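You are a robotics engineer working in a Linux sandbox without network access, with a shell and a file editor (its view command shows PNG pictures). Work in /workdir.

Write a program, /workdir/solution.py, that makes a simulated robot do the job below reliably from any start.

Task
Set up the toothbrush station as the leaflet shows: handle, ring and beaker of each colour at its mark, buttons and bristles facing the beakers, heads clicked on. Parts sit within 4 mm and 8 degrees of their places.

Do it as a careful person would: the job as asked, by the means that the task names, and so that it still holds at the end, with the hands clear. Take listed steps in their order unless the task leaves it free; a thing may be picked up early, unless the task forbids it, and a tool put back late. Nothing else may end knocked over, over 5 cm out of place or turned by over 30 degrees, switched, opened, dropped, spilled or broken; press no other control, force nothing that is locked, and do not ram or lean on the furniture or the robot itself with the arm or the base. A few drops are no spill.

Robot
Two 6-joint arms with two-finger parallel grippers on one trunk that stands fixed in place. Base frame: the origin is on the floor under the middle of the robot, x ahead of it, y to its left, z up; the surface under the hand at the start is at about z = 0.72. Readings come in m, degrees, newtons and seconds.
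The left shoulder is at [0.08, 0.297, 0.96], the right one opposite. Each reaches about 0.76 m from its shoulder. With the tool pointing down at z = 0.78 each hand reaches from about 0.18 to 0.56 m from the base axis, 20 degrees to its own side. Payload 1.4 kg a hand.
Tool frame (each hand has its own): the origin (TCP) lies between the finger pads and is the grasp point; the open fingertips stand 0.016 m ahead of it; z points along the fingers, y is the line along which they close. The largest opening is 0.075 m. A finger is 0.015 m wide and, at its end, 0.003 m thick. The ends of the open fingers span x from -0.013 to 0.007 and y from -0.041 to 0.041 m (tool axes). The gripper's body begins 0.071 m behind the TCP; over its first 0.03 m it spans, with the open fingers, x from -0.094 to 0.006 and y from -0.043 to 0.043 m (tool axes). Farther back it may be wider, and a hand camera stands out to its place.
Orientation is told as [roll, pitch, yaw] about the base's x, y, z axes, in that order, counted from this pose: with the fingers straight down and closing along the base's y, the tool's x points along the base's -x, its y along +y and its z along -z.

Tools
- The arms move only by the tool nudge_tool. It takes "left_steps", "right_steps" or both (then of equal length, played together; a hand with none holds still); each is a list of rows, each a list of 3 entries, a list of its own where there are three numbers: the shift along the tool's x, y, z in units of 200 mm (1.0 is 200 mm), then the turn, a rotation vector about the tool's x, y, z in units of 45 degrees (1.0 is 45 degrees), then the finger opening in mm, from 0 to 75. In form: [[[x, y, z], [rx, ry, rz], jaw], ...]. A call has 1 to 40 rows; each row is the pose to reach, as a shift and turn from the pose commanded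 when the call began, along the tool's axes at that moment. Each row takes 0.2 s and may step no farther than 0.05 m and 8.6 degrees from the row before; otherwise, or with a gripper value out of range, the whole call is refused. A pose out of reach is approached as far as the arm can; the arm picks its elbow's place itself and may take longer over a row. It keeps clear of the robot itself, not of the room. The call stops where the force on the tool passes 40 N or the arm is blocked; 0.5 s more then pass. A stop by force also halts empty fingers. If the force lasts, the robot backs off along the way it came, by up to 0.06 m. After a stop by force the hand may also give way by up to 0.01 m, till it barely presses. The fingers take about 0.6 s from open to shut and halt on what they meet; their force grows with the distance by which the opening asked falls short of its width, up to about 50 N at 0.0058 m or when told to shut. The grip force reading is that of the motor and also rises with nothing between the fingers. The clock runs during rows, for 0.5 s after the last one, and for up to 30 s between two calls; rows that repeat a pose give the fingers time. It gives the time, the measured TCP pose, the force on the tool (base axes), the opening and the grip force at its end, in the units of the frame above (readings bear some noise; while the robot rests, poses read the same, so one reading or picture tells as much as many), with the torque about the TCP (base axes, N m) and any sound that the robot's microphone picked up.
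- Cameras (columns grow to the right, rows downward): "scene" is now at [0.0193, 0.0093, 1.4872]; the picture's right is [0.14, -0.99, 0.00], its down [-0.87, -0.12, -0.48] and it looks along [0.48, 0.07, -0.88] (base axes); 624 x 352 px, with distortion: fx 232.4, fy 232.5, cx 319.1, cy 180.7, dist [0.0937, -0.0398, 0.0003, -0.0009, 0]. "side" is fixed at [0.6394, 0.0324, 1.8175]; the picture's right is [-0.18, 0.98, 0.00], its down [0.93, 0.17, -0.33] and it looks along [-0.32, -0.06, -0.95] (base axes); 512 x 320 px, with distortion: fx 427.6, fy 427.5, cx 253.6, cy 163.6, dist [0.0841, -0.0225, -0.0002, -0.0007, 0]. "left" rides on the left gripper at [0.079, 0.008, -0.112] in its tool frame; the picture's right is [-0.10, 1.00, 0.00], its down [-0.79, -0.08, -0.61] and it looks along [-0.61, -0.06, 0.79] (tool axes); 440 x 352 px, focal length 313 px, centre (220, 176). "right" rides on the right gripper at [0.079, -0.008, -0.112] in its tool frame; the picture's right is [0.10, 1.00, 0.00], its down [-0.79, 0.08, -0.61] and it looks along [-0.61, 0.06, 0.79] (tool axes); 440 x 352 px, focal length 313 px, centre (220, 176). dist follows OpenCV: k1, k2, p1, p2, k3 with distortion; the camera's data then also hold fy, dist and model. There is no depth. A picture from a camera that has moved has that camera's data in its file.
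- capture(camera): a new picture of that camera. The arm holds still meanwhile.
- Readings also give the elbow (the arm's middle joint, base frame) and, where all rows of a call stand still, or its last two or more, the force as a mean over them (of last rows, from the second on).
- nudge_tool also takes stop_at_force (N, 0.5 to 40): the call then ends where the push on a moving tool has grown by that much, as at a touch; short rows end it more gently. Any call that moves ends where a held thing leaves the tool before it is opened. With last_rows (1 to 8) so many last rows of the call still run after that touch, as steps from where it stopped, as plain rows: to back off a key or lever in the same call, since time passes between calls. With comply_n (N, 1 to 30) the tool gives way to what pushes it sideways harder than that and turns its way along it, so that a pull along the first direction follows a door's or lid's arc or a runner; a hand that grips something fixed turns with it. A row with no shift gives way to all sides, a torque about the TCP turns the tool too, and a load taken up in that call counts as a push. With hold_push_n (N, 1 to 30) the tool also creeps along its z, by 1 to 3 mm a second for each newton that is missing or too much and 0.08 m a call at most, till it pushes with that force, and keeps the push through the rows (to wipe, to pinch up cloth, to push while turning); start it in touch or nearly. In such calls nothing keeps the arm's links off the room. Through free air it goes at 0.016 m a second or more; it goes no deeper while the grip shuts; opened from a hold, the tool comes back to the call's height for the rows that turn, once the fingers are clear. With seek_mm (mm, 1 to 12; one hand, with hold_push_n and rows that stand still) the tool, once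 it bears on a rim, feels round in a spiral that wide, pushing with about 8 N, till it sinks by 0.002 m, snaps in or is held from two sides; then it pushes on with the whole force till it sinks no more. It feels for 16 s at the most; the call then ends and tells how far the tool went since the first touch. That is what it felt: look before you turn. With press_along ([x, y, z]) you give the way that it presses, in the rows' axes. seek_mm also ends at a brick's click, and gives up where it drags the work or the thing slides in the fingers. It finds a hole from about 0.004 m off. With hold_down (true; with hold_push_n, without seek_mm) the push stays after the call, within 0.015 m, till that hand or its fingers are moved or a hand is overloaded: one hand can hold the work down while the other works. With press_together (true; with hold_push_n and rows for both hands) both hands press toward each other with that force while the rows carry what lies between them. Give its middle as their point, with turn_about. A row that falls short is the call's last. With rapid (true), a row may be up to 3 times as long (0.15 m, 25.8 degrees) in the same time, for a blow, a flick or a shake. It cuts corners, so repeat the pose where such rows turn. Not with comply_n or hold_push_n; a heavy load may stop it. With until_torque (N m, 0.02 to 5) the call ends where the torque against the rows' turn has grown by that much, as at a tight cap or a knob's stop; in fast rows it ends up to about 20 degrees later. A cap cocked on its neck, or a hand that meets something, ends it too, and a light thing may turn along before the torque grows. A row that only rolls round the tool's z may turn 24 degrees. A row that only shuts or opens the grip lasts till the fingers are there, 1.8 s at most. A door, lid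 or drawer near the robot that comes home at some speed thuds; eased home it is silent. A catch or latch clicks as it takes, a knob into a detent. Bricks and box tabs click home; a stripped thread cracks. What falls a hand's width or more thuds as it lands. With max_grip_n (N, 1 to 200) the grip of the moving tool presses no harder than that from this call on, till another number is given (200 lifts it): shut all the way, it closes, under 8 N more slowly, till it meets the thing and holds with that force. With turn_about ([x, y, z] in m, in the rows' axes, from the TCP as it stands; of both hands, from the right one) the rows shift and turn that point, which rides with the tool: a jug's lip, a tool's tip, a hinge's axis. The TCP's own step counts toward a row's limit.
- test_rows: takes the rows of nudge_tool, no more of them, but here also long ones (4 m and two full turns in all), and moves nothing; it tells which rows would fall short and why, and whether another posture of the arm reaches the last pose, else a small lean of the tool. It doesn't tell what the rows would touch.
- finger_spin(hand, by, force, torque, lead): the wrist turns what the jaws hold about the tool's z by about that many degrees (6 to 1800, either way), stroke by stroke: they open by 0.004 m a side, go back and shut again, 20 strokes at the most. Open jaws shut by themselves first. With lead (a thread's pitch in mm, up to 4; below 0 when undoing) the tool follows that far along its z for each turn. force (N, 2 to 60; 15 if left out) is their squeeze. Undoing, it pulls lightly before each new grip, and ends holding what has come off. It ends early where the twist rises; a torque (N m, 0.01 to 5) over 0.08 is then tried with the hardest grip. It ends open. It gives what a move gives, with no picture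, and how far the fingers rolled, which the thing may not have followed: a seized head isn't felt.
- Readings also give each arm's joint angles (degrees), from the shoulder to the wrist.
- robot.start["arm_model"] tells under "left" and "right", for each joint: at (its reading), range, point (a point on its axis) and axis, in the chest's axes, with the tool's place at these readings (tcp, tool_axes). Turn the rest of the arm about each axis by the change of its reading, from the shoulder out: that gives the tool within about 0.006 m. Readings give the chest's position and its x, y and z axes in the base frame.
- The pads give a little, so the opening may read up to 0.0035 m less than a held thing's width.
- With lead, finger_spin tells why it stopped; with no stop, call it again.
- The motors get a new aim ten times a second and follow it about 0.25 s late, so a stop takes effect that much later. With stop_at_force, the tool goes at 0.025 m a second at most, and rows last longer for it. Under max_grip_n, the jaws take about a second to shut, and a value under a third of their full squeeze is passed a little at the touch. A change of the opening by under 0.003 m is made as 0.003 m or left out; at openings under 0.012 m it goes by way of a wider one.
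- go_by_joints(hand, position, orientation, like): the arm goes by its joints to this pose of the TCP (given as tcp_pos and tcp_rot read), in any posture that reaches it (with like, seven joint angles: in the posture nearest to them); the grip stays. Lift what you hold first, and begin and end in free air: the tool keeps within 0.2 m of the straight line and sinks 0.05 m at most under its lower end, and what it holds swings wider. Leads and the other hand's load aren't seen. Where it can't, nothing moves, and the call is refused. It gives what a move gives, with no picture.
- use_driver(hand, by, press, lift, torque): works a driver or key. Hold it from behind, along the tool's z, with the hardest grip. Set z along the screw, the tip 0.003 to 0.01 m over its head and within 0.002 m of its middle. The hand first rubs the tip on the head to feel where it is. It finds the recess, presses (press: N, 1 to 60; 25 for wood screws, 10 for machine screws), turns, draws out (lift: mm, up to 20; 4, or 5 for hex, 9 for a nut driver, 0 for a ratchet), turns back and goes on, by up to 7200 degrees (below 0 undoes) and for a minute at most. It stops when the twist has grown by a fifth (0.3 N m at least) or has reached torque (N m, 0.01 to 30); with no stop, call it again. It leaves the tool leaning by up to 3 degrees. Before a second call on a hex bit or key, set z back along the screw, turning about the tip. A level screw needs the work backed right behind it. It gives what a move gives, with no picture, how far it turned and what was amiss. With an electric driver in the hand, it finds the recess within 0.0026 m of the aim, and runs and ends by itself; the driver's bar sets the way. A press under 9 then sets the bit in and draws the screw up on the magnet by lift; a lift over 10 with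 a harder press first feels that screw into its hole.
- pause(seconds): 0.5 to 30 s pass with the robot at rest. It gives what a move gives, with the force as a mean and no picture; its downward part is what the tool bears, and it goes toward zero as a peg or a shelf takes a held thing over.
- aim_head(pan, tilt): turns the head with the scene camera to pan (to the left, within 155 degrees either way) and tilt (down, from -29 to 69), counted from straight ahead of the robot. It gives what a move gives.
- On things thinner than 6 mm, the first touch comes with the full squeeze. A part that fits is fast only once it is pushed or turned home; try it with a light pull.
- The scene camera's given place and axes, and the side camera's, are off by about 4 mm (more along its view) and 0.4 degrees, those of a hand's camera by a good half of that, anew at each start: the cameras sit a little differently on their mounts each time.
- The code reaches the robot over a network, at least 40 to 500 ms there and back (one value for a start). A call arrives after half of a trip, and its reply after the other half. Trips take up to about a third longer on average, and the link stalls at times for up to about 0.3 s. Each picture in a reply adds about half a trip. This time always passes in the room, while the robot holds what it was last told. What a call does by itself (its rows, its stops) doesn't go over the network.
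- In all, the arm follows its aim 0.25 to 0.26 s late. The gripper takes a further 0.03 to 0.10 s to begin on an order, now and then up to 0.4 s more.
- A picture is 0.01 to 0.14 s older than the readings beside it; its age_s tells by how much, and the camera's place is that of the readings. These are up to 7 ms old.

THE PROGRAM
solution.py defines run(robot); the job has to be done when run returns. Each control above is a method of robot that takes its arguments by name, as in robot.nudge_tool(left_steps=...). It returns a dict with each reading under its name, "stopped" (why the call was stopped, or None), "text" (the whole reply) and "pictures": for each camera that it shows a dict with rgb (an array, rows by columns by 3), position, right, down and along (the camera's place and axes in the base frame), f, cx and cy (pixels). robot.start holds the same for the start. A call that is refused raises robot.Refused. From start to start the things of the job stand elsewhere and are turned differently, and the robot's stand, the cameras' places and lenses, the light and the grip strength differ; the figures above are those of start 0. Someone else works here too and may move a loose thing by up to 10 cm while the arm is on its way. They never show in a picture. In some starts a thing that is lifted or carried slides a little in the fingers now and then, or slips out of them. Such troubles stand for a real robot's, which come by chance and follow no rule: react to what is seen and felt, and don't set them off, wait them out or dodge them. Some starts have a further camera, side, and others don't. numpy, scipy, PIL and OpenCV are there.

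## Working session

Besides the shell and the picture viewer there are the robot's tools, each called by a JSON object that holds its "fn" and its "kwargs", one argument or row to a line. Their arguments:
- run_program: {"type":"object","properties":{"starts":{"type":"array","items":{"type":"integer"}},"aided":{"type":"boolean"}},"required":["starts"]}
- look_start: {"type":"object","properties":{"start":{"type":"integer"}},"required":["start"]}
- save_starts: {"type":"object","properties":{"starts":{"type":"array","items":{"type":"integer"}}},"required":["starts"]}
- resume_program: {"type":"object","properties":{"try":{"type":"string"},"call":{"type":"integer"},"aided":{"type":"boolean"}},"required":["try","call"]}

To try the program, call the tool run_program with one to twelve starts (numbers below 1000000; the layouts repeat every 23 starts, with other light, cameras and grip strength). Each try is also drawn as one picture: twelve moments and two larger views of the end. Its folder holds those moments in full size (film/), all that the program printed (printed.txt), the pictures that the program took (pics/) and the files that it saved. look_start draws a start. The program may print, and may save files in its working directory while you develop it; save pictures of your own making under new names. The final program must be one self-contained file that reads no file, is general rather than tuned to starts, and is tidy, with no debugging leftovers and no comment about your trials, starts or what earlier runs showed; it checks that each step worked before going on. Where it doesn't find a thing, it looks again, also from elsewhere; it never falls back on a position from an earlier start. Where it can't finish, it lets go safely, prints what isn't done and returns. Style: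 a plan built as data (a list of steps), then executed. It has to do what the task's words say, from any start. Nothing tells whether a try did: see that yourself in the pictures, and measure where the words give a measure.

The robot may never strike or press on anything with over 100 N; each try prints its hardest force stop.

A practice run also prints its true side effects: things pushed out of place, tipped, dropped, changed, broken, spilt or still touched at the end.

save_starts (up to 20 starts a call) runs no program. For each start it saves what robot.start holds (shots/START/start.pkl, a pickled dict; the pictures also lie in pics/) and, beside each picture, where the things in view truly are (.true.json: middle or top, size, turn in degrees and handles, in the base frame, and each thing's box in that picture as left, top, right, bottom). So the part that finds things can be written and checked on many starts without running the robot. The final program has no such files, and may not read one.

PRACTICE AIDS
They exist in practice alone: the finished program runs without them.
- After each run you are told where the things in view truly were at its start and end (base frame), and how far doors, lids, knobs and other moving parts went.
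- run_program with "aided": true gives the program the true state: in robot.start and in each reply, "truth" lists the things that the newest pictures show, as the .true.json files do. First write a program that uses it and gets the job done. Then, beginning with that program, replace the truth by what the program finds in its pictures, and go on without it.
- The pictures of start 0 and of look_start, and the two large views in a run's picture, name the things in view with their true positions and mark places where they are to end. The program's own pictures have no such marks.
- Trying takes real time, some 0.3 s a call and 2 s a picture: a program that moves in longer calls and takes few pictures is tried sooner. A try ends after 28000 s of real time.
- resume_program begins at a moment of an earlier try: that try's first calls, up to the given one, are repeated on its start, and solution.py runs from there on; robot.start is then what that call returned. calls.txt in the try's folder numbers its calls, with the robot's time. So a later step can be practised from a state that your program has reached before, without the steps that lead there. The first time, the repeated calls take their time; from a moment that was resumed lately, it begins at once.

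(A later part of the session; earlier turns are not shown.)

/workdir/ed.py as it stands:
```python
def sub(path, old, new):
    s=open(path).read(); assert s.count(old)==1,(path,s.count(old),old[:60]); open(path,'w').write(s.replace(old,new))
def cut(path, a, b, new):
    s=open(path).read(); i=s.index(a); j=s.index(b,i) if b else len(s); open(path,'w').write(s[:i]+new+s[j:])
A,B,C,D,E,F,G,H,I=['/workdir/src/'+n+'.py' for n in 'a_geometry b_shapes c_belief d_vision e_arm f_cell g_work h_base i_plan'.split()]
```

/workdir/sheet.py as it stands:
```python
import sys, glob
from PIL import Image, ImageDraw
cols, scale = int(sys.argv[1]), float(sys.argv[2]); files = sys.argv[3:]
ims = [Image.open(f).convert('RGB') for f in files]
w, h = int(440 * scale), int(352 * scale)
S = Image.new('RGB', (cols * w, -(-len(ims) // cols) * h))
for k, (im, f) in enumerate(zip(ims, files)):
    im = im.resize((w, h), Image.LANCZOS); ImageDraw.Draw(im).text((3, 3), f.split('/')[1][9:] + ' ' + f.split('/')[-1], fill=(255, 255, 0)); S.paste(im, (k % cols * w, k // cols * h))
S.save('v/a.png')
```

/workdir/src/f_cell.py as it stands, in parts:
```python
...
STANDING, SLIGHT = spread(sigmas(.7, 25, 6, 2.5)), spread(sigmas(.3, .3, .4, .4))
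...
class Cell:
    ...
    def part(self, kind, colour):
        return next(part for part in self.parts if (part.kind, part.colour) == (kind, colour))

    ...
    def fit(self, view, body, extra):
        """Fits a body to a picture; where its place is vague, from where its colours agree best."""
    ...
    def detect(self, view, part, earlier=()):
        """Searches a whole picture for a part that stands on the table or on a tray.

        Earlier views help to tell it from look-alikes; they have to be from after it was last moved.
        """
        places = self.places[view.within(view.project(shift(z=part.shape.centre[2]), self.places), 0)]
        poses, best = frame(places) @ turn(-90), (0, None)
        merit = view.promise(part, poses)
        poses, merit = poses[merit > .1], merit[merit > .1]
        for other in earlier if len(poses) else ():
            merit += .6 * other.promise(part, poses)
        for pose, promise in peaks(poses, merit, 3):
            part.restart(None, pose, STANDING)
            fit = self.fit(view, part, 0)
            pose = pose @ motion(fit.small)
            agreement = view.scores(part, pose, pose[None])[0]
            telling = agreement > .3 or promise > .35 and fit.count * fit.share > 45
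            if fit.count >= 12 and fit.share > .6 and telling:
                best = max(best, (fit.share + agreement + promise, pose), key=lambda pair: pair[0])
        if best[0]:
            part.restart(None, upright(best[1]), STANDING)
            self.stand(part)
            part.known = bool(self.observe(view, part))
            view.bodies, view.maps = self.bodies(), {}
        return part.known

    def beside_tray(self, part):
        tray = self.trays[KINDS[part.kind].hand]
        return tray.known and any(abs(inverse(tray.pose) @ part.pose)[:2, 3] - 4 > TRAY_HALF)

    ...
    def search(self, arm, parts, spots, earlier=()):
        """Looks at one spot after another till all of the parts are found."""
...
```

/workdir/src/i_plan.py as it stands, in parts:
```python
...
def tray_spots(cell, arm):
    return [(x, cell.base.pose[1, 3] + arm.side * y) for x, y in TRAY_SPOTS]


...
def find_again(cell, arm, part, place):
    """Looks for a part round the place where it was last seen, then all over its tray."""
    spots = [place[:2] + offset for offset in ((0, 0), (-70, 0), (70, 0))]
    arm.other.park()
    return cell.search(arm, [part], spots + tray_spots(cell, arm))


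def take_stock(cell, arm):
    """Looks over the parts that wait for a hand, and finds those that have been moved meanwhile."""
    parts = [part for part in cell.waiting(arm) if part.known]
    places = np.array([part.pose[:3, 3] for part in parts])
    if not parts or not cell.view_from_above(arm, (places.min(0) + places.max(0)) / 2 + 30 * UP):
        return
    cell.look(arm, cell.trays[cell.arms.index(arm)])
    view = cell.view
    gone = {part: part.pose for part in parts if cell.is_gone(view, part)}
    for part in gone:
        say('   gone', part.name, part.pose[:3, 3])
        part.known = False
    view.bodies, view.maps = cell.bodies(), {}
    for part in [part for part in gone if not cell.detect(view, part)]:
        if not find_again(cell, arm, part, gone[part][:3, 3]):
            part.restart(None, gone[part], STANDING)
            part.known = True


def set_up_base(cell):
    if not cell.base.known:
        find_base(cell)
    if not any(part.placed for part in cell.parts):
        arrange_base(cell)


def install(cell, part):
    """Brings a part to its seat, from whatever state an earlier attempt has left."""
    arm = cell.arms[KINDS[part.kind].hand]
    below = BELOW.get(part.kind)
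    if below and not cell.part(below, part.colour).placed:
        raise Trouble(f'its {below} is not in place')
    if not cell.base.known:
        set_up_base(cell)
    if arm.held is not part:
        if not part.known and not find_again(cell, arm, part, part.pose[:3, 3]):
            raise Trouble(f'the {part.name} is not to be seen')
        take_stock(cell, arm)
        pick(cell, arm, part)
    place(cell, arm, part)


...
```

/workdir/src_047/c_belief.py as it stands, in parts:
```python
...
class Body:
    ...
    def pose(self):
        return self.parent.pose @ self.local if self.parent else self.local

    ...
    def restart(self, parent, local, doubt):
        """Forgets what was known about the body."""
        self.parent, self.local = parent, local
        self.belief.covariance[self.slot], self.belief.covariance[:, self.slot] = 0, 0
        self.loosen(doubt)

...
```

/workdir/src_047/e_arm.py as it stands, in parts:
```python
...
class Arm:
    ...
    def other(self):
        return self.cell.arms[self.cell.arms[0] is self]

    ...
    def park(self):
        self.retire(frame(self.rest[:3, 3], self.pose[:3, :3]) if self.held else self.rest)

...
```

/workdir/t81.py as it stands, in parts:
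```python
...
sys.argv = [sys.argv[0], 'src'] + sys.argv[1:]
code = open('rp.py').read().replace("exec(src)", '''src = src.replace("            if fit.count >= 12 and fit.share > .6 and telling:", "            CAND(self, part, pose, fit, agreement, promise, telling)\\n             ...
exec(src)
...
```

```bash
cd /workdir; sed -n 330,564p src/g_work.py
```

```text
def pick(cell, arm, part):
    """Takes a part from where it stands."""
    if np.linalg.norm(arm.other.pose[:2, 3] - part.pose[:2, 3]) < 260:
        arm.other.park()
    with arm.other.imagined(arm.other.rest):
        grasp = plan_grasp(cell, arm, part, seat_of(cell, part))
    if part.kind == 'ring' and (grasp is None or cell.attempt == 4):
        set_free(cell, arm, part)
        grasp = plan_grasp(cell, arm, part, seat_of(cell, part))
    if grasp is None:
        raise Trouble(f'there is no clear grasp of the {part.name}')
    lift_off(cell, arm, part, grasp)


# ---------------------------------------------------------------------------- placing

LATTICE = np.array([(1.3 * (i + j % 2 / 2), 1.15 * j) for i in range(-3, 4) for j in range(-4, 5)])
FEELING_OFFSETS = LATTICE[np.argsort(np.linalg.norm((LATTICE - [.01, .1]) / [1, 1.5], axis=1))][:21]
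SNAP_FORCES = (16, 21, 26)
SNAP_COURSE = np.r_[np.linspace(.2, 1, 16), np.ones(6), np.linspace(.9, .05, 10)]


def is_astray(cell, part):
    """If a part that was felt to go home is seen farther from its seat than a picture can err."""
    offset = inverse(seat_of(cell, part)) @ part.pose
    return (np.linalg.norm(offset[:3, 3]) > 8 or lean(offset) > 8 or part.kind == 'beaker' and offset[2, 3] > 4
            or part.has_front and abs(heading(offset)) > 15)


def watch(carrier, goal, point, subjects, anew=False):
    """Sets the other hand's camera where it sees a point from the side, with the carrier at goal.

    With anew it is to look from another way than it does now. Gives the arm that is to watch:
    the carrier itself if the other finds no place.
    """
    observer = carrier.other
    facing, now = heading(goal @ FINGERS_DOWN), unit(point - observer.camera.pose[:3, 3])

    def cost(bearing, far, elevation):
        parallax = np.degrees(np.arccos(np.clip(sight_line(bearing, elevation) @ now, -1, 1)))
        return (abs(abs(wrap(bearing - facing)) - 70) / 20 + far / 60 + abs(elevation - 28) / 25
                + 5 * anew * ramp(parallax, 32, 0))

    with carrier.imagined(goal):
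        poses = observer.vantages(point + grid((-8, 8), (-8, 8), (2, 14)), (190, 220, 250, 280, 310, 350, 400),
                                  (12, 20, 28, 36, 45), cost, subjects)
    if observer.visit(poses):
        return observer
    observer.park()
    return carrier


class Placing:
    """Sets the held part into its seat, watched by the other hand."""

    def __init__(self, cell, arm):
        self.cell, self.arm, self.part, self.observer = cell, arm, arm.held, arm
        self.kind, self.holder = KINDS[self.part.kind], holder_of(cell, self.part)[0]
        self.facing = heading(seat_of(cell, self.part) @ turn(arm.grasp.twist) @ arm.grasp.local
                              @ FINGERS_DOWN)
        self.low_side, self.clear = unit(np.array(self.kind.lean, float)), self.kind.rims[0]

    @property
    def rise(self):
        """Where the part's foot is, seen from its seat."""
        return (inverse(seat_of(self.cell, self.part)) @ self.part.pose)[:3, 3]

    def goal(self, height, offset=(0, 0), leaning=0.):
        """The hand's pose with the part so high over its seat."""
        pose, hand = seat_of(self.cell, self.part) @ shift(*offset, height), inverse(self.part.local)
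        spin = 0 if self.part.has_front else self.facing - heading(pose @ hand @ FINGERS_DOWN)
        return pose @ turn(leaning, np.cross(UP, (*self.kind.lean, 0))) @ turn(spin) @ hand

    def command(self, height, offset=(0, 0), leaning=0., down=0., aside=0.):
        """The command for that pose, with the foot pressing down and toward its low side."""
        force = seat_of(self.cell, self.part)[:3, :3] @ np.r_[aside * self.low_side, -down]
        return self.arm.pressing(self.goal(height, offset, leaning), force, self.part.local[:3, 3])

    def look(self, arm):
        """Measures the part and its holder; the carrier's fingers tell where a hidden part is."""
        fingers = self.arm.fingers if arm is not self.arm and self.holder is not self.cell.base else ()
        return self.cell.look(arm, *self.cell.station(), *fingers, self.part)

    def standoff(self):
        """A pose from which the carrier sees past the part to its seat."""
        poses = np.array([frame(-back * turn(self.facing)[:3, 0] + up * UP) @ self.goal(self.clear + 8)
                          for back in (50, 35, 20, 0) for up in ((25, 40) if may_slide(self.part) else (6, 25))])
        gaps = self.arm.clearance(poses, self.arm.width, load=(self.part.shape, self.part.local))
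        return poses[np.argmax(np.minimum(np.minimum(gaps, 2 * self.arm.slack(poses)), 10))]

    def present(self, anew):
        """Sends the other hand to watch, and holds the part before its seat; gives what was seen."""
        cell, arm = self.cell, self.arm
        self.observer = watch(arm, self.goal(self.clear + 8),
                              carry(seat_of(cell, self.part), self.clear * UP[None])[0],
                              (self.part, self.holder), anew)
        seen = self.look(self.observer)
        station = [seen[body] for body in cell.station()]
        if False in station and not any(station) and not anew:
            cell.base.known = False
            raise Trouble('the base is no longer where it was')
        arm.travel(self.standoff())
        return seen, self.look(arm), self.look(self.observer)

    def approach(self):
        """Brings the part over its seat, and has both measured from two sides."""
        arm, witnesses = self.arm, self.cell.station() if self.holder is self.cell.base else [self.holder]
        looks = self.present(False)
        if self.part.kind in ('dispenser', 'timer') or self.cell.attempt:
            looks += self.present(True)
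        arm.move(self.goal(self.clear + 11), pace=8)
        arm.settle(self.goal(self.clear + 6))
        looks += (self.look(arm),)
        if not any(seen[body] for seen in looks for body in witnesses):
            raise Trouble(f'the {self.holder.name} is not to be seen')
        verdicts = [seen[self.part] for seen in looks[1:]]
        if may_slide(self.part) and False in verdicts and not any(verdicts) and self.cell.attempt < 2:
            raise Trouble(f'the {self.part.name} has shifted in the fingers')

    def peck(self, rim, offset):
        """Tries to pass a rim at an offset, with the lower edge of the foot first if it is tipped."""
        arm, low_side = self.arm, self.low_side
        if low_side.any():
            behind = offset - 2.2 * low_side
            arm.creep(self.command(rim - 1, behind, 1), self.command(rim - 1.5, behind, 1, down=.7),
                      self.command(rim - 2, offset + low_side, 1, down=1, aside=1.8),
                      self.command(rim - 4, offset + low_side, .2, down=1.3, aside=.8), pace=2)
        else:
            arm.creep(self.command(rim - 8, offset))
        say('   peck', offset, '->', self.rise, arm.force)
        return self.rise[2] < rim - 3

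    def offsets(self, rim):
        """Where to try a rim, in order. A ring skids forward on the collar, so it is tried from the near side."""
        if rim > self.kind.rims[-1] or self.part.kind == 'beaker':
            return FEELING_OFFSETS[:9] * 2.3
        return (0, -.6) - FEELING_OFFSETS if self.part.kind == 'ring' else FEELING_OFFSETS

    def enter(self, rim):
        """Feels for the way past a rim. The first touch on the rim tells how high the part truly is."""
        arm, part = self.arm, self.part
        for count, offset in enumerate(self.offsets(rim)):
            above = rim + 3 + 1.5 * self.low_side.any(), offset - 2.2 * self.low_side, 1
            arm.settle(self.goal(*above))
            if count % 7 == 0 and self.look(self.observer)[part] is False and may_slide(part):
                self.look(arm)
            if np.linalg.norm(self.rise[:2] - above[1]) > .5:
                arm.reach(lambda: self.goal(*above), .8)
            say('   above', self.rise, 'rot', between(seat_of(self.cell, part), part.pose)[:3] / DEG)
            if self.peck(rim, offset):
                return
            if count == 0 and self.holder is not self.cell.base and abs(self.rise[2] - rim) < 4:
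                part.assume(self.holder, shift(z=rim - .5 - self.rise[2]) @ part.pose,
                            sigmas(np.inf, np.inf, np.inf, .6))
            arm.creep(self.command(rim + 3, offset, 1), pace=3)
        raise Trouble(f'the {part.name} does not go in')

    def lower(self):
        """Lowers the part till it bears on its seat."""
        self.arm.creep(self.command(-2), pace=2)
        for force in (2, 4, 7):
            self.arm.creep(self.command(-1, down=force), pace=4)
            say('   push', force, self.rise, between(seat_of(self.cell, self.part), self.part.pose)[:3] / DEG, self.arm.force)
            if self.rise[2] < 2:
                break
        home = abs(self.rise[2] + 1) < 3.5
        self.arm.creep(self.command(max(self.rise[2], 0) - 1), pace=5)
        if not home:
            raise Trouble(f'the {self.part.name} does not go home')

    def snap_on(self):
        """Presses a head onto its shaft; tells if it snapped. Once on, it is not pulled back."""
        self.arm.creep(self.command(2))
        say('   down', self.rise, self.arm.force)
        if self.rise[2] < 6.5:
            raise Trouble(f'the {self.part.name} went past the shaft')
        snaps = self.cell.snaps
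        for force in SNAP_FORCES:
            self.arm.dither([self.command(0, down=share * force) for share in SNAP_COURSE])
            say('   press', force, self.rise, self.arm.force)
            if self.cell.snaps > snaps:
                return True
        return self.rise[2] < 2

    def release(self, felt_home=True):
        """Lets go, looks, and tells if the part is in its place."""
        arm, part, in_base = self.arm, self.part, self.holder is self.cell.base
        arm.held, part.placed = None, True
        arm.set_jaw(arm.grasp.width + LETTING_GO + 2.5 * (part.kind != 'timer'))
        part.attach(self.holder)
        part.loosen(spread(sigmas(1, 1, .6, 1.5)))
        arm.move(backed_off(arm.pose, APPROACH), pace=6)
        seen = [self.look(self.observer)[part]]
        seen += [] if seen[0] else [self.look(arm)[part]]
        say('   left', self.rise, 'rot', between(seat_of(self.cell, part), part.pose)[:3] / DEG)
        if in_base or not felt_home:
            part.known = any(seen) or seen.count(False) <= felt_home
            part.placed = part.known and not (any(seen) and is_astray(self.cell, part))
        if not part.placed:
            part.attach(None)
        elif in_base:
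            part.assume(self.holder, seat_of(self.cell, part) @ turn(0 if part.has_front else heading(part.local)),
                        sigmas(1, 1, 1.2 if part.kind == 'beaker' else .4, .5))
        return part.placed

    def has_fallen_in(self):
        """If a part that has slipped out of the fingers right over its seat now sits in it."""
        part, rise = self.part, self.rise
        if part.kind == 'head' or np.linalg.norm(rise[:2]) > 20 or rise[2] > self.clear + 15:
            return False
        part.restart(self.holder, holder_of(self.cell, part)[1], spread(sigmas(2, 4, .6, 1)))
        part.known = True
        return self.release(felt_home=False)


def place(cell, arm, part):
    """Sets the held part into its seat."""
    placing = Placing(cell, arm)
    try:
        placing.approach()
        for rim in placing.kind.rims:
            placing.enter(rim)
        snapped = placing.snap_on() if part.kind == 'head' else placing.lower()
    except Trouble:
        if arm.held:
            arm.move(shift(z=max(placing.clear + 15 - placing.rise[2], 15)) @ arm.pose, pace=4)
        elif placing.has_fallen_in():
            return
        raise
    if not placing.release():
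        raise Trouble(f'the {part.name} does not sit in its place')
    if part.kind == 'head' and not snapped:
        print(f'Not done: the {part.name} did not snap on')
```

```bash
cd /workdir; cp -r src src_048; cat > patch.py <<'EOF'
from ed import *
sub(F, """            telling = agreement > .3 or promise > .35 and fit.count * fit.share > 45
            if fit.count >= 12 and fit.share > .6 and telling:
                best = max(best, (fit.share + agreement + promise, pose), key=lambda pair: pair[0])
""", """            telling = agreement > .3 or promise > .35 and fit.count * fit.share > 45
            score = fit.share + agreement + promise
            printed = score < 1.7 and np.any(np.linalg.norm(self.wall[:, :2] - pose[:2, 3], axis=1) < 25)
            if fit.count >= 12 and fit.share > .6 and telling and not printed:
                best = max(best, (score, pose), key=lambda pair: pair[0])
""")
sub(F, """        Earlier views help to tell it from look-alikes; they have to be from after it was last moved.
""", """        Earlier views help to tell it from look-alikes; they have to be from after it was last moved.
        At the leaflet, whose print may pass for a part, only a very good match counts.
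""")
sub(I, """    for part in [part for part in gone if not cell.detect(view, part)]:
        if not find_again(cell, arm, part, gone[part][:3, 3]):
            part.restart(None, gone[part], STANDING)
            part.known = True
""", """    for part in [part for part in gone if not cell.detect(view, part)]:
        if not find_again(cell, arm, part, gone[part][:3, 3]):
            part.restart(None, gone[part], STANDING)
            part.known = True


def rule_out_look_alike(cell, arm, part):
    \"\"\"What lies beside the tray and can't be taken may not be the part, so the tray is searched once more.\"\"\"
    pose, part.known = part.pose, False
    arm.other.park()
    if not cell.search(arm, [part], tray_spots(cell, arm)[:2]):
        part.restart(None, pose, STANDING)
        part.known = True
""")
sub(I, """    if arm.held is not part:
        if not part.known and not find_again""", """    if arm.held is not part:
        if cell.attempt == 3 and part.known and cell.beside_tray(part):
            rule_out_look_alike(cell, arm, part)
        if not part.known and not find_again""")
EOF
python3 patch.py; sed -i 's/            if fit.count >= 12 and fit.share > .6 and telling:/            if fit.count >= 12 and fit.share > .6 and telling and not printed:/g' t81.py; time python3 rp.py src runs/048* 2>&1 | cut -c1-220; ls runs/048*1008*; ls runs/048*1008*/pics | tail -20
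```

```text
048_start1000 last 034_right heads 023:2.64 023:2.22 023:2.15 023:2.01 | min others handle:2.94 ring:2.60 dispenser:2.55 timer:2.79 beaker:2.58
048_start1001 last 037_right heads 020:2.46 020:2.15 020:2.10 023:2.34 | min others handle:2.84 ring:2.53 dispenser:1.92 timer:2.05 beaker:2.55
048_start1002 last 034_right heads 020:2.61 020:2.34 020:2.08 020:2.07 | min others handle:2.91 ring:2.45 dispenser:2.41 timer:2.34 beaker:2.86
048_start1003 last 034_right heads 020:2.52 020:2.27 020:2.33 020:2.10 | min others handle:3.00 ring:2.78 dispenser:2.65 timer:2.59 beaker:2.81
048_start1004 last 035_right heads 021:2.37 021:2.26 021:2.19 021:2.06 | min others handle:1.77 ring:2.64 dispenser:2.64 timer:1.95 beaker:2.79
048_start1005 last 035_right heads 021:2.72 021:2.73 021:2.48 021:2.15 | min others handle:2.65 ring:2.68 dispenser:1.89 timer:2.53 beaker:3.01
048_start1006 last 034_right heads 020:2.80 020:2.57 020:2.42 020:2.41 | min others handle:2.67 ring:2.50 dispenser:2.57 timer:2.25 beaker:2.58
048_start1007 last 044_right heads 020:2.15 023:2.67 023:2.58 023:2.16 | min others handle:2.71 ring:2.25 dispenser:2.48 timer:2.48 beaker:1.60
      blue ring True [219. 268. 721.] tray [  -3. -158.] wall 404 ['035_left 2.25']
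048_start1008 last 035_right heads 020:2.57 020:2.45 020:2.21 020:1.91 | min others handle:2.72 ring:2.49 dispenser:1.77 timer:2.09 beaker:2.64
048_start1009 last 040_right heads 021:2.66 021:2.30 021:2.06 021:2.01 | min others handle:2.79 ring:2.64 dispenser:2.60 timer:2.34 beaker:2.81
048_start1010 last 037_right heads 020:2.50 020:2.50 020:2.32 020:2.16 | min others handle:2.55 ring:2.63 dispenser:2.61 timer:2.31 beaker:2.67
048_start1011 last 032_right heads 021:2.53 021:2.49 021:2.36 021:2.23 | min others handle:2.85 ring:2.12 dispenser:2.41 timer:2.23 beaker:2.59
calls.txt
film
film.png
pics
printed.txt
solution.py
755_right.json
755_right.png
757_right.json
757_right.png
760_right.json
760_right.png
763_right.json
763_right.png
765_left.json
765_left.png
767_right.json
767_right.png
768_left.json
768_left.png
771_right.json
771_right.png
773_left.json
773_left.png
781_left.json
781_left.png
real	1m9.655s
user	1m57.946s
sys	0m1.420s
```

```bash
cd /workdir; cat runs/048_start1008/printed.txt | tail; ls runs/048_start1008/film; tail -60 runs/048_start1008/calls.txt | cut -c1-170; rm -f v/a.png; python3 sheet.py 4 1 $(ls runs/048_start1008/pics/*.png | sort -t/ -k4 -n | tail -12)
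```

```text
Not done: set in the green ring (the green ring is stuck in the tray)
Not done: set in the green head (its ring is not in place)
00_0s.png
01_52s.png
02_111s.png
03_165s.png
04_271s.png
05_429s.png
06_660s.png
07_857s.png
08_1059s.png
09_1244s.png
10_1536s.png
11_1796s.png
661 1655.3 s capture
662 1659.5 s nudge_tool
663 1659.8 s capture
664 1662.9 s nudge_tool
665 1663.2 s capture
666 1666.9 s nudge_tool
667 1670.3 s nudge_tool
668 1670.7 s capture
669 1673.9 s nudge_tool
670 1676.2 s nudge_tool
671 1678.9 s nudge_tool
672 1679.2 s capture
673 1682.7 s nudge_tool
674 1683.1 s capture
675 1688.9 s nudge_tool
676 1689.2 s capture
677 1691.6 s capture
678 1694.8 s nudge_tool
679 1697.8 s nudge_tool
680 1698.1 s capture
681 1703.5 s nudge_tool
682 1703.8 s capture
683 1707.5 s nudge_tool
684 1710.9 s nudge_tool
685 1712.9 s nudge_tool
686 1715.5 s nudge_tool
687 1718.0 s nudge_tool
688 1719.2 s nudge_tool
689 1722.2 s nudge_tool
690 1722.5 s capture
691 1726.7 s nudge_tool
692 1727.0 s capture
693 1730.5 s nudge_tool
694 1730.8 s capture
695 1734.5 s nudge_tool
696 1738.0 s nudge_tool
697 1738.3 s capture
698 1740.8 s nudge_tool
699 1743.2 s nudge_tool
700 1743.5 s capture
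701 1747.6 s nudge_tool
702 1747.8 s capture
703 1755.6 s nudge_tool
704 1756.0 s capture
705 1757.0 s capture
706 1760.2 s nudge_tool
707 1763.2 s nudge_tool
708 1763.5 s capture
709 1768.8 s nudge_tool
710 1769.0 s capture
711 1772.4 s nudge_tool
712 1775.9 s nudge_tool
713 1777.9 s nudge_tool
714 1780.3 s nudge_tool
715 1782.8 s nudge_tool
716 1784.0 s nudge_tool
717 1787.0 s nudge_tool
718 1787.4 s capture
719 1791.8 s nudge_tool
720 1795.6 s nudge_tool
```

View /workdir/v/a.png

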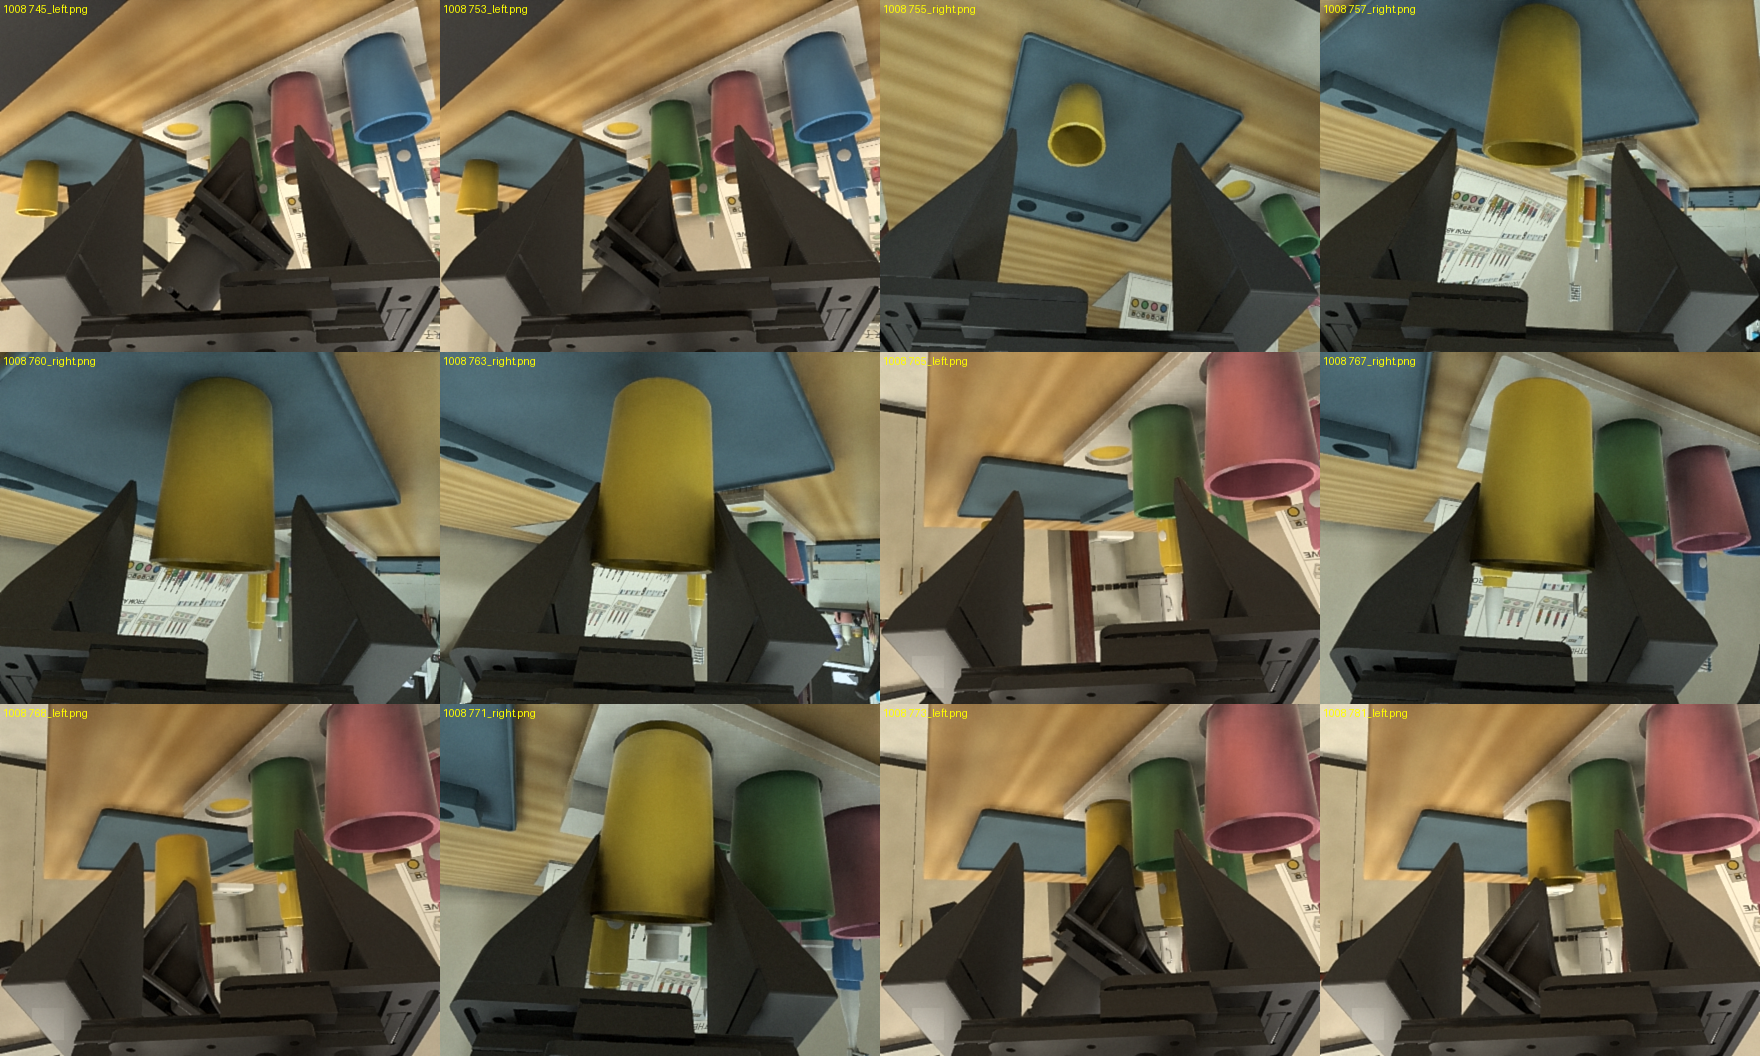

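```bash
cd /workdir; ls runs/048_start1008/pics/*.png | sort -t/ -k4 -n | tail -30 | xargs -n1 basename | tr '\n' ' '; rm -f v/a.png; python3 sheet.py 3 1.4 $(ls runs/048_start1008/pics/*.png | sort -t/ -k4 -n | tail -24 | head -12)
```

```text
698_right.png 700_left.png 702_right.png 703_left.png 706_left.png 708_right.png 709_left.png 712_right.png 714_left.png 723_left.png 725_right.png 727_right.png 730_right.png 734_right.png 736_left.png 738_right.png 739_left.png 742_right.png 745_left.png 753_left.png 755_right.png 757_right.png 760_right.png 763_right.png 765_left.png 767_right.png 768_left.png 771_right.png 773_left.png 781_left.png 
```

View /workdir/v/a.png

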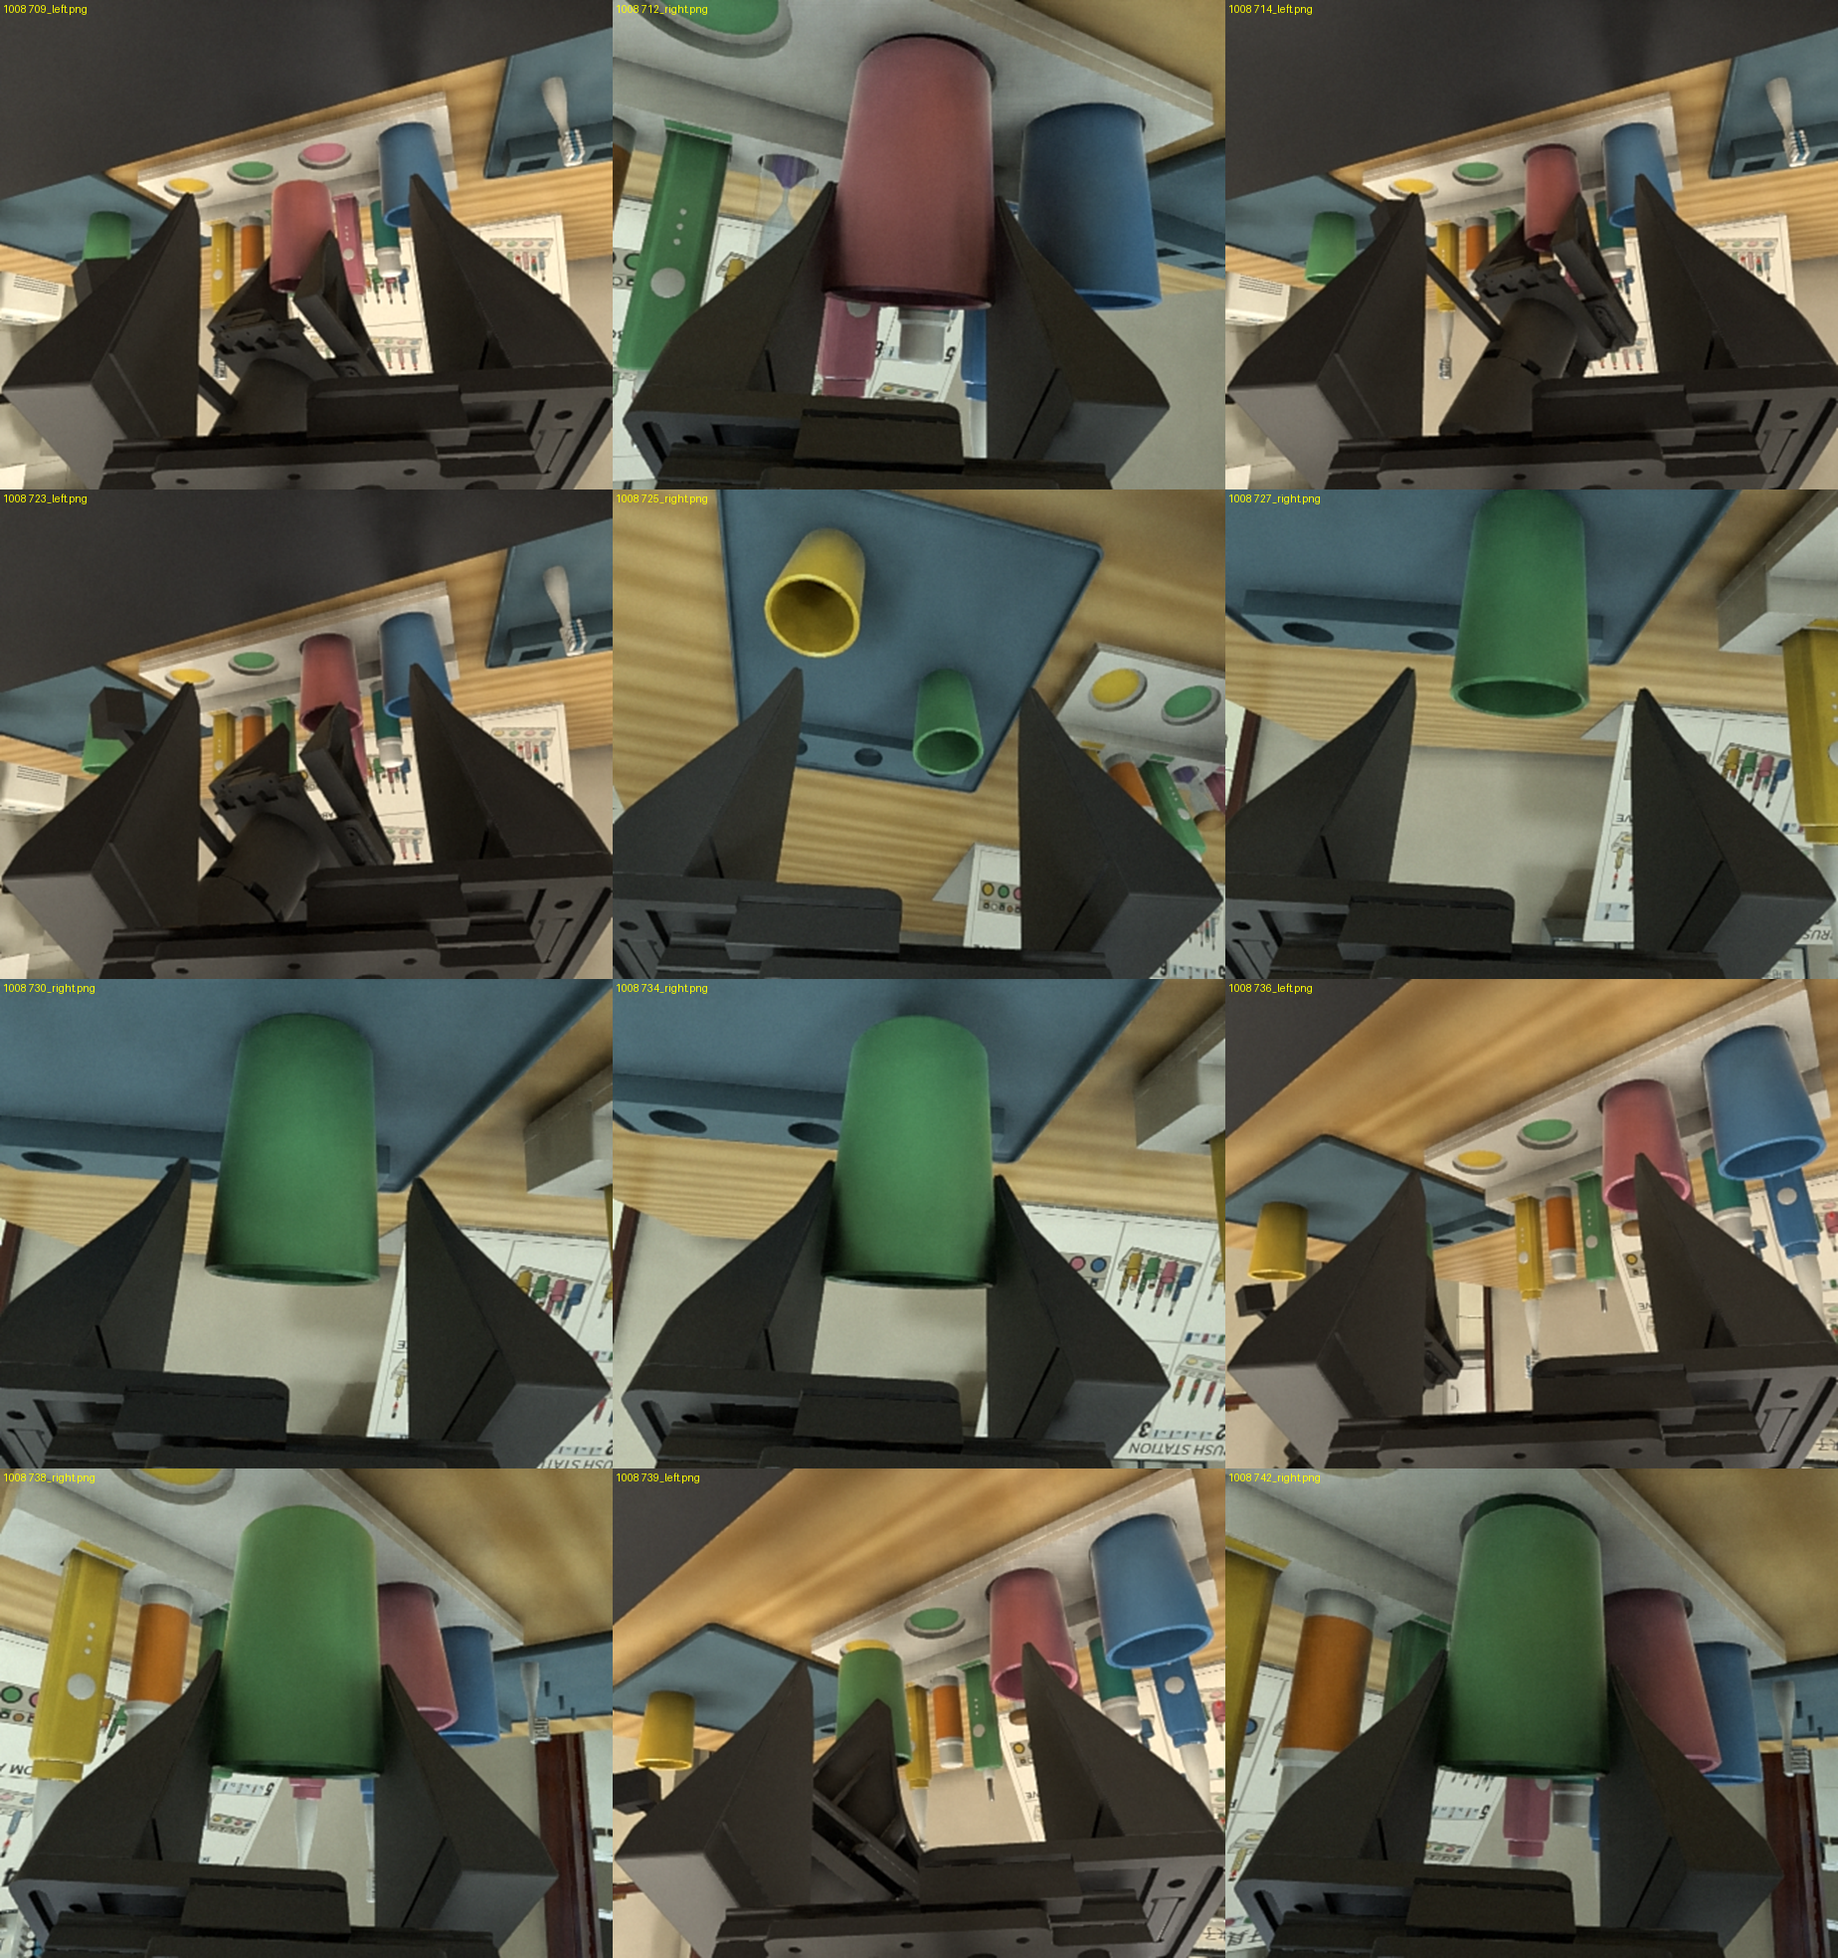

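```bash
cd /workdir; cat > t82.py <<'EOF'
import glob, re, numpy as np
rows=[]
for f in sorted(glob.glob('runs/04[1-7]_*/printed.txt')):
    cur=None; last=[]
    for l in open(f):
        if l.startswith('=='): cur=l.strip(); last=[]
        if cur and 'beaker' in cur:
            if 'push' in l or 'peck' in l: last.append(l.strip())
            if l.strip().startswith('left'):
                v=[float(x) for x in re.findall(r'-?\d+\.?\d*(?:e-?\d+)?', l)]
                if len(v)>=6: rows.append((f[5:18],cur,v,last))
V=np.array([r[2][:6] for r in rows]); print(len(V))
lean=np.hypot(V[:,3],V[:,4])
for n,x in (('xy',np.hypot(V[:,0],V[:,1])),('z',V[:,2]),('lean',lean)): print(n,np.percentile(x,[0,5,50,90,95,99,100]).round(1))
for r,l in zip(rows,lean):
    if l>2.8 or r[2][2]>1.8: print(r[0],r[1],r[2],'\n      '+'\n      '.join(r[3]))
P=[[float(x) for x in re.findall(r'-?\d+\.?\d*(?:e-?\d+)?', [l for l in r[3] if 'push' in l][-1])] for r in rows if any('push' in l for l in r[3])]
P=np.array([p[:7] for p in P]); print('push force',np.unique(P[:,0],return_counts=True),'z',np.percentile(P[:,3],[0,5,50,90,95,99,100]).round(1))
EOF
python3 t82.py
```

```text
0Traceback (most recent call last):
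  File "/workdir/t82.py", line 13, in <module>
    lean=np.hypot(V[:,3],V[:,4])
                  ~^^^^^
IndexError: too many indices for array: array is 1-dimensional, but 2 were indexed
```

```bash
cd /workdir; ls runs | tail -50 | tr '\n' ' '; f=$(ls -d runs/047* | head -1); ls $f; tail -30 $f/printed.txt | cut -c1-200; ls $f/pics | grep -v -e png -e json | head
```

```text
042_start420 042_start424 042_start428 042_start429 042_start432 043_start441 043_start447 043_start450 043_start455 043_start457 043_start478 044_start460 044_start463 044_start464 044_start465 044_start467 044_start468 044_start471 044_start475 044_start476 044_start477 044_start481 044_start482 045_start463 046_start485 046_start489 047_start507 047_start508 047_start512 047_start515 047_start516 047_start518 047_start519 047_start520 047_start524 047_start525 047_start526 047_start528 048_start1000 048_start1001 048_start1002 048_start1003 048_start1004 048_start1005 048_start1006 048_start1007 048_start1008 048_start1009 048_start1010 048_start1011 calls.txt
film
film.png
log.pkl
pics
printed.txt
say.txt
solution.py
real 2294s cpu 118s
```

```bash
cd /workdir; sed -i 's#/printed.txt#/say.txt#' t82.py; python3 t82.py | cut -c1-200; tail -22 runs/047_start507/say.txt | cut -c1-200
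```

```text
168
xy [0.2 0.4 1.2 2.1 2.3 2.6 3.2]
z [-1.8 -1.   0.   1.3  1.8  2.1  3.1]
lean [0.  0.1 0.4 0.9 0.9 1.2 1.3]
042_start400/ == set in the blue beaker 0 1466s [-2.3, 0.9, 2.0, 0.5, 0.4, 21.1] 
      peck [0. 0.] -> [-1.4  1.   3.3] [-0.8 -1.   0.6]
      peck [1.5 2.6] -> [0.1 1.9 2.2] [ 0.6  1.  -0.4]
      push 2 [ 0.3  0.2 -0.7] [ 0.2 -0.1 21.2] [-1.  -0.3  0.9]
042_start415/ == set in the pink beaker 0 1750s [-0.8, 1.2, 2.0, -0.4, 0.2, -29.6] 
      peck [0. 0.] -> [-0.1  1.3  1.3] [-1.  -0.6 -0.1]
      push 2 [ 0.2  0.7 -0.1] [  0.1  -0.  -29.5] [0.3 0.1 2.3]
042_start428/ == set in the pink beaker 0 1856s [-1.7, 0.6, 1.9, 0.7, 0.1, 59.0] 
      peck [0. 0.] -> [-1.1  1.2  2.3] [-0.7  0.1  1.3]
      push 2 [-1.   0.9  1.8] [ 0.1 -0.1 58.9] [1.2 1.8 3.4]
044_start468/ == set in the blue beaker 0 1466s [-2.9, 1.4, 3.1, 0.8, 0.2, 9.5] 
      peck [0. 0.] -> [-1.5  0.9  2. ] [-1.4 -2.6 -0.2]
      push 2 [-0.7 -0.2 -0.3] [-0.1 -0.2  9.3] [2.4 2.9 2.2]
044_start477/ == set in the yellow beaker 0 1686s [-0.9, 1.3, 2.3, 0.3, 0.2, 51.2] 
      peck [0. 0.] -> [-0.7  1.4  0.5] [-1.1 -0.6  2.3]
      push 2 [-1.3  0.8  0.3] [ 0.3  0.3 51.1] [-0.4 -0.8  2.5]
044_start481/ == set in the yellow beaker 0 1590s [-0.0, 1.3, 2.0, -0.4, 0.2, 10.7] 
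      peck [0. 0.] -> [-1.   1.3  1.9] [-1.3 -0.8  2.8]
      push 2 [-0.4  1.2  1.3] [ 0.4  0.1 10.3] [-1.4 -0.6  3.9]
047_start512/ == set in the pink beaker 0 1459s [-0.3, 0.2, 2.0, -0.2, 0.0, -39.5] 
      peck [0. 0.] -> [-1.7  0.8  1.6] [-0.7 -0.6  1.4]
      push 2 [-1.5  0.6  1.3] [  0.    0.4 -39.5] [-1.  -0.4  3.2]
047_start516/ == set in the pink beaker 0 1280s [-0.5, 1.0, 1.9, 0.3, 0.4, 70.4] 
      peck [0. 0.] -> [-1.   0.5  1.2] [ 0.2 -0.8 -0.3]
      push 2 [-0.7 -0.8 -0.5] [-0.1  0.2 70.5] [-1.  -1.4  0.5]
push force (array([2.]), array([166])) z [-4.  -1.1 -0.4  0.2  1.   1.7  1.8]
== set in the yellow beaker 0 1709s
   vantage [-16 340 65 0] [8 340 55 0] [-48 340 55 0]
 #720 v216 R: right tray n241 0.99 x1 d0.8
   grasp 58 40 140.06272792845374 -10.0
 #722 v217 R: yellow beaker n139 0.85 x1 d0.9
 #725 v218 R: yellow beaker n182 0.92 x1 d0.6
   miss [ 0.3  0.7 -0.4] width 51.8 52.3
   lifted lag 3.0
 #728 v219 R: yellow beaker n172 0.73 x0/n168 0.75 x1/n163 0.67 x5/n157 0.48 x17/n124 0.38 x4/n125 0.46 x10/n168 0.73 x10 d14.0
   vantage [-48 310 28 0] [-40 350 36 0] [-32 400 45 0]
 #730 v220 L: base n227 0.88 x3 d1.5; green handle n35 0.86 x0 d0.2; yellow handle n32 1.00 x0 d0.1; pink beaker n60 1.00 x1 d0.4; green beaker n59 0.73 x1 d0.5; yellow beaker n20 0.95 x3 d2.3
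 #732 v221 R: base MISS n176 0.37 x1/n173 0.37 x1 d1.0; yellow handle n21 0.95 x2 d1.2; blue beaker n35 0.91 x2 d1.1; pink beaker n32 0.94 x2 d0.7; green beaker n30 0.97 x2 d1.0; yellow beaker n164 0.
 #733 v222 L: base n244 0.86 x0 d0.2; pink handle n12 1.00 x0 d0.1; green handle n36 0.89 x0 d0.0; yellow handle n32 0.97 x0 d0.1; pink beaker n61 1.00 x1 d0.3; green beaker n61 0.74 x0 d0.2; yellow b
 #736 v223 R: base MISS n253 0.47 x2/n176 0.64 x39 d8.4; pink handle n13 1.00 x0 d0.4; green handle n40 0.85 x0 d0.3; yellow handle n24 1.00 x0 d0.2; blue beaker n43 0.67 x0/n43 0.72 x1 d0.4; pink bea
 #738 v224 L: base n185 0.86 x1 d0.5; green handle n41 0.90 x0 d0.1; yellow handle n30 0.97 x0 d0.2; pink beaker n57 0.96 x0 d0.3; green beaker n59 0.64 x0/n59 0.69 x1 d0.4; yellow beaker n68 0.72 x0/
   above [-0.2  0.4  7.4] rot [ 0.1  0.  -9.4]
   peck [0. 0.] -> [-1.2  1.4  0.2] [ 0.2 -0.6  0.6]
   push 2 [0.6 0.2 0.1] [ 0.  -0.1 -9.8] [-0.4  0.7  1.5]
 #745 v225 L: base n167 0.87 x0 d0.3; green handle n40 0.85 x0 d0.1; yellow handle n31 0.97 x0 d0.2; pink beaker n57 0.91 x1 d0.3; green beaker n59 0.69 x0/n59 0.69 x0 d0.3; yellow beaker n62 0.82 x2 
   left [0.3 0.2 0.9] rot [-0.3  0.3 -9.8]
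== clear the hands 0 1774s
real 2294s cpu 118s
```

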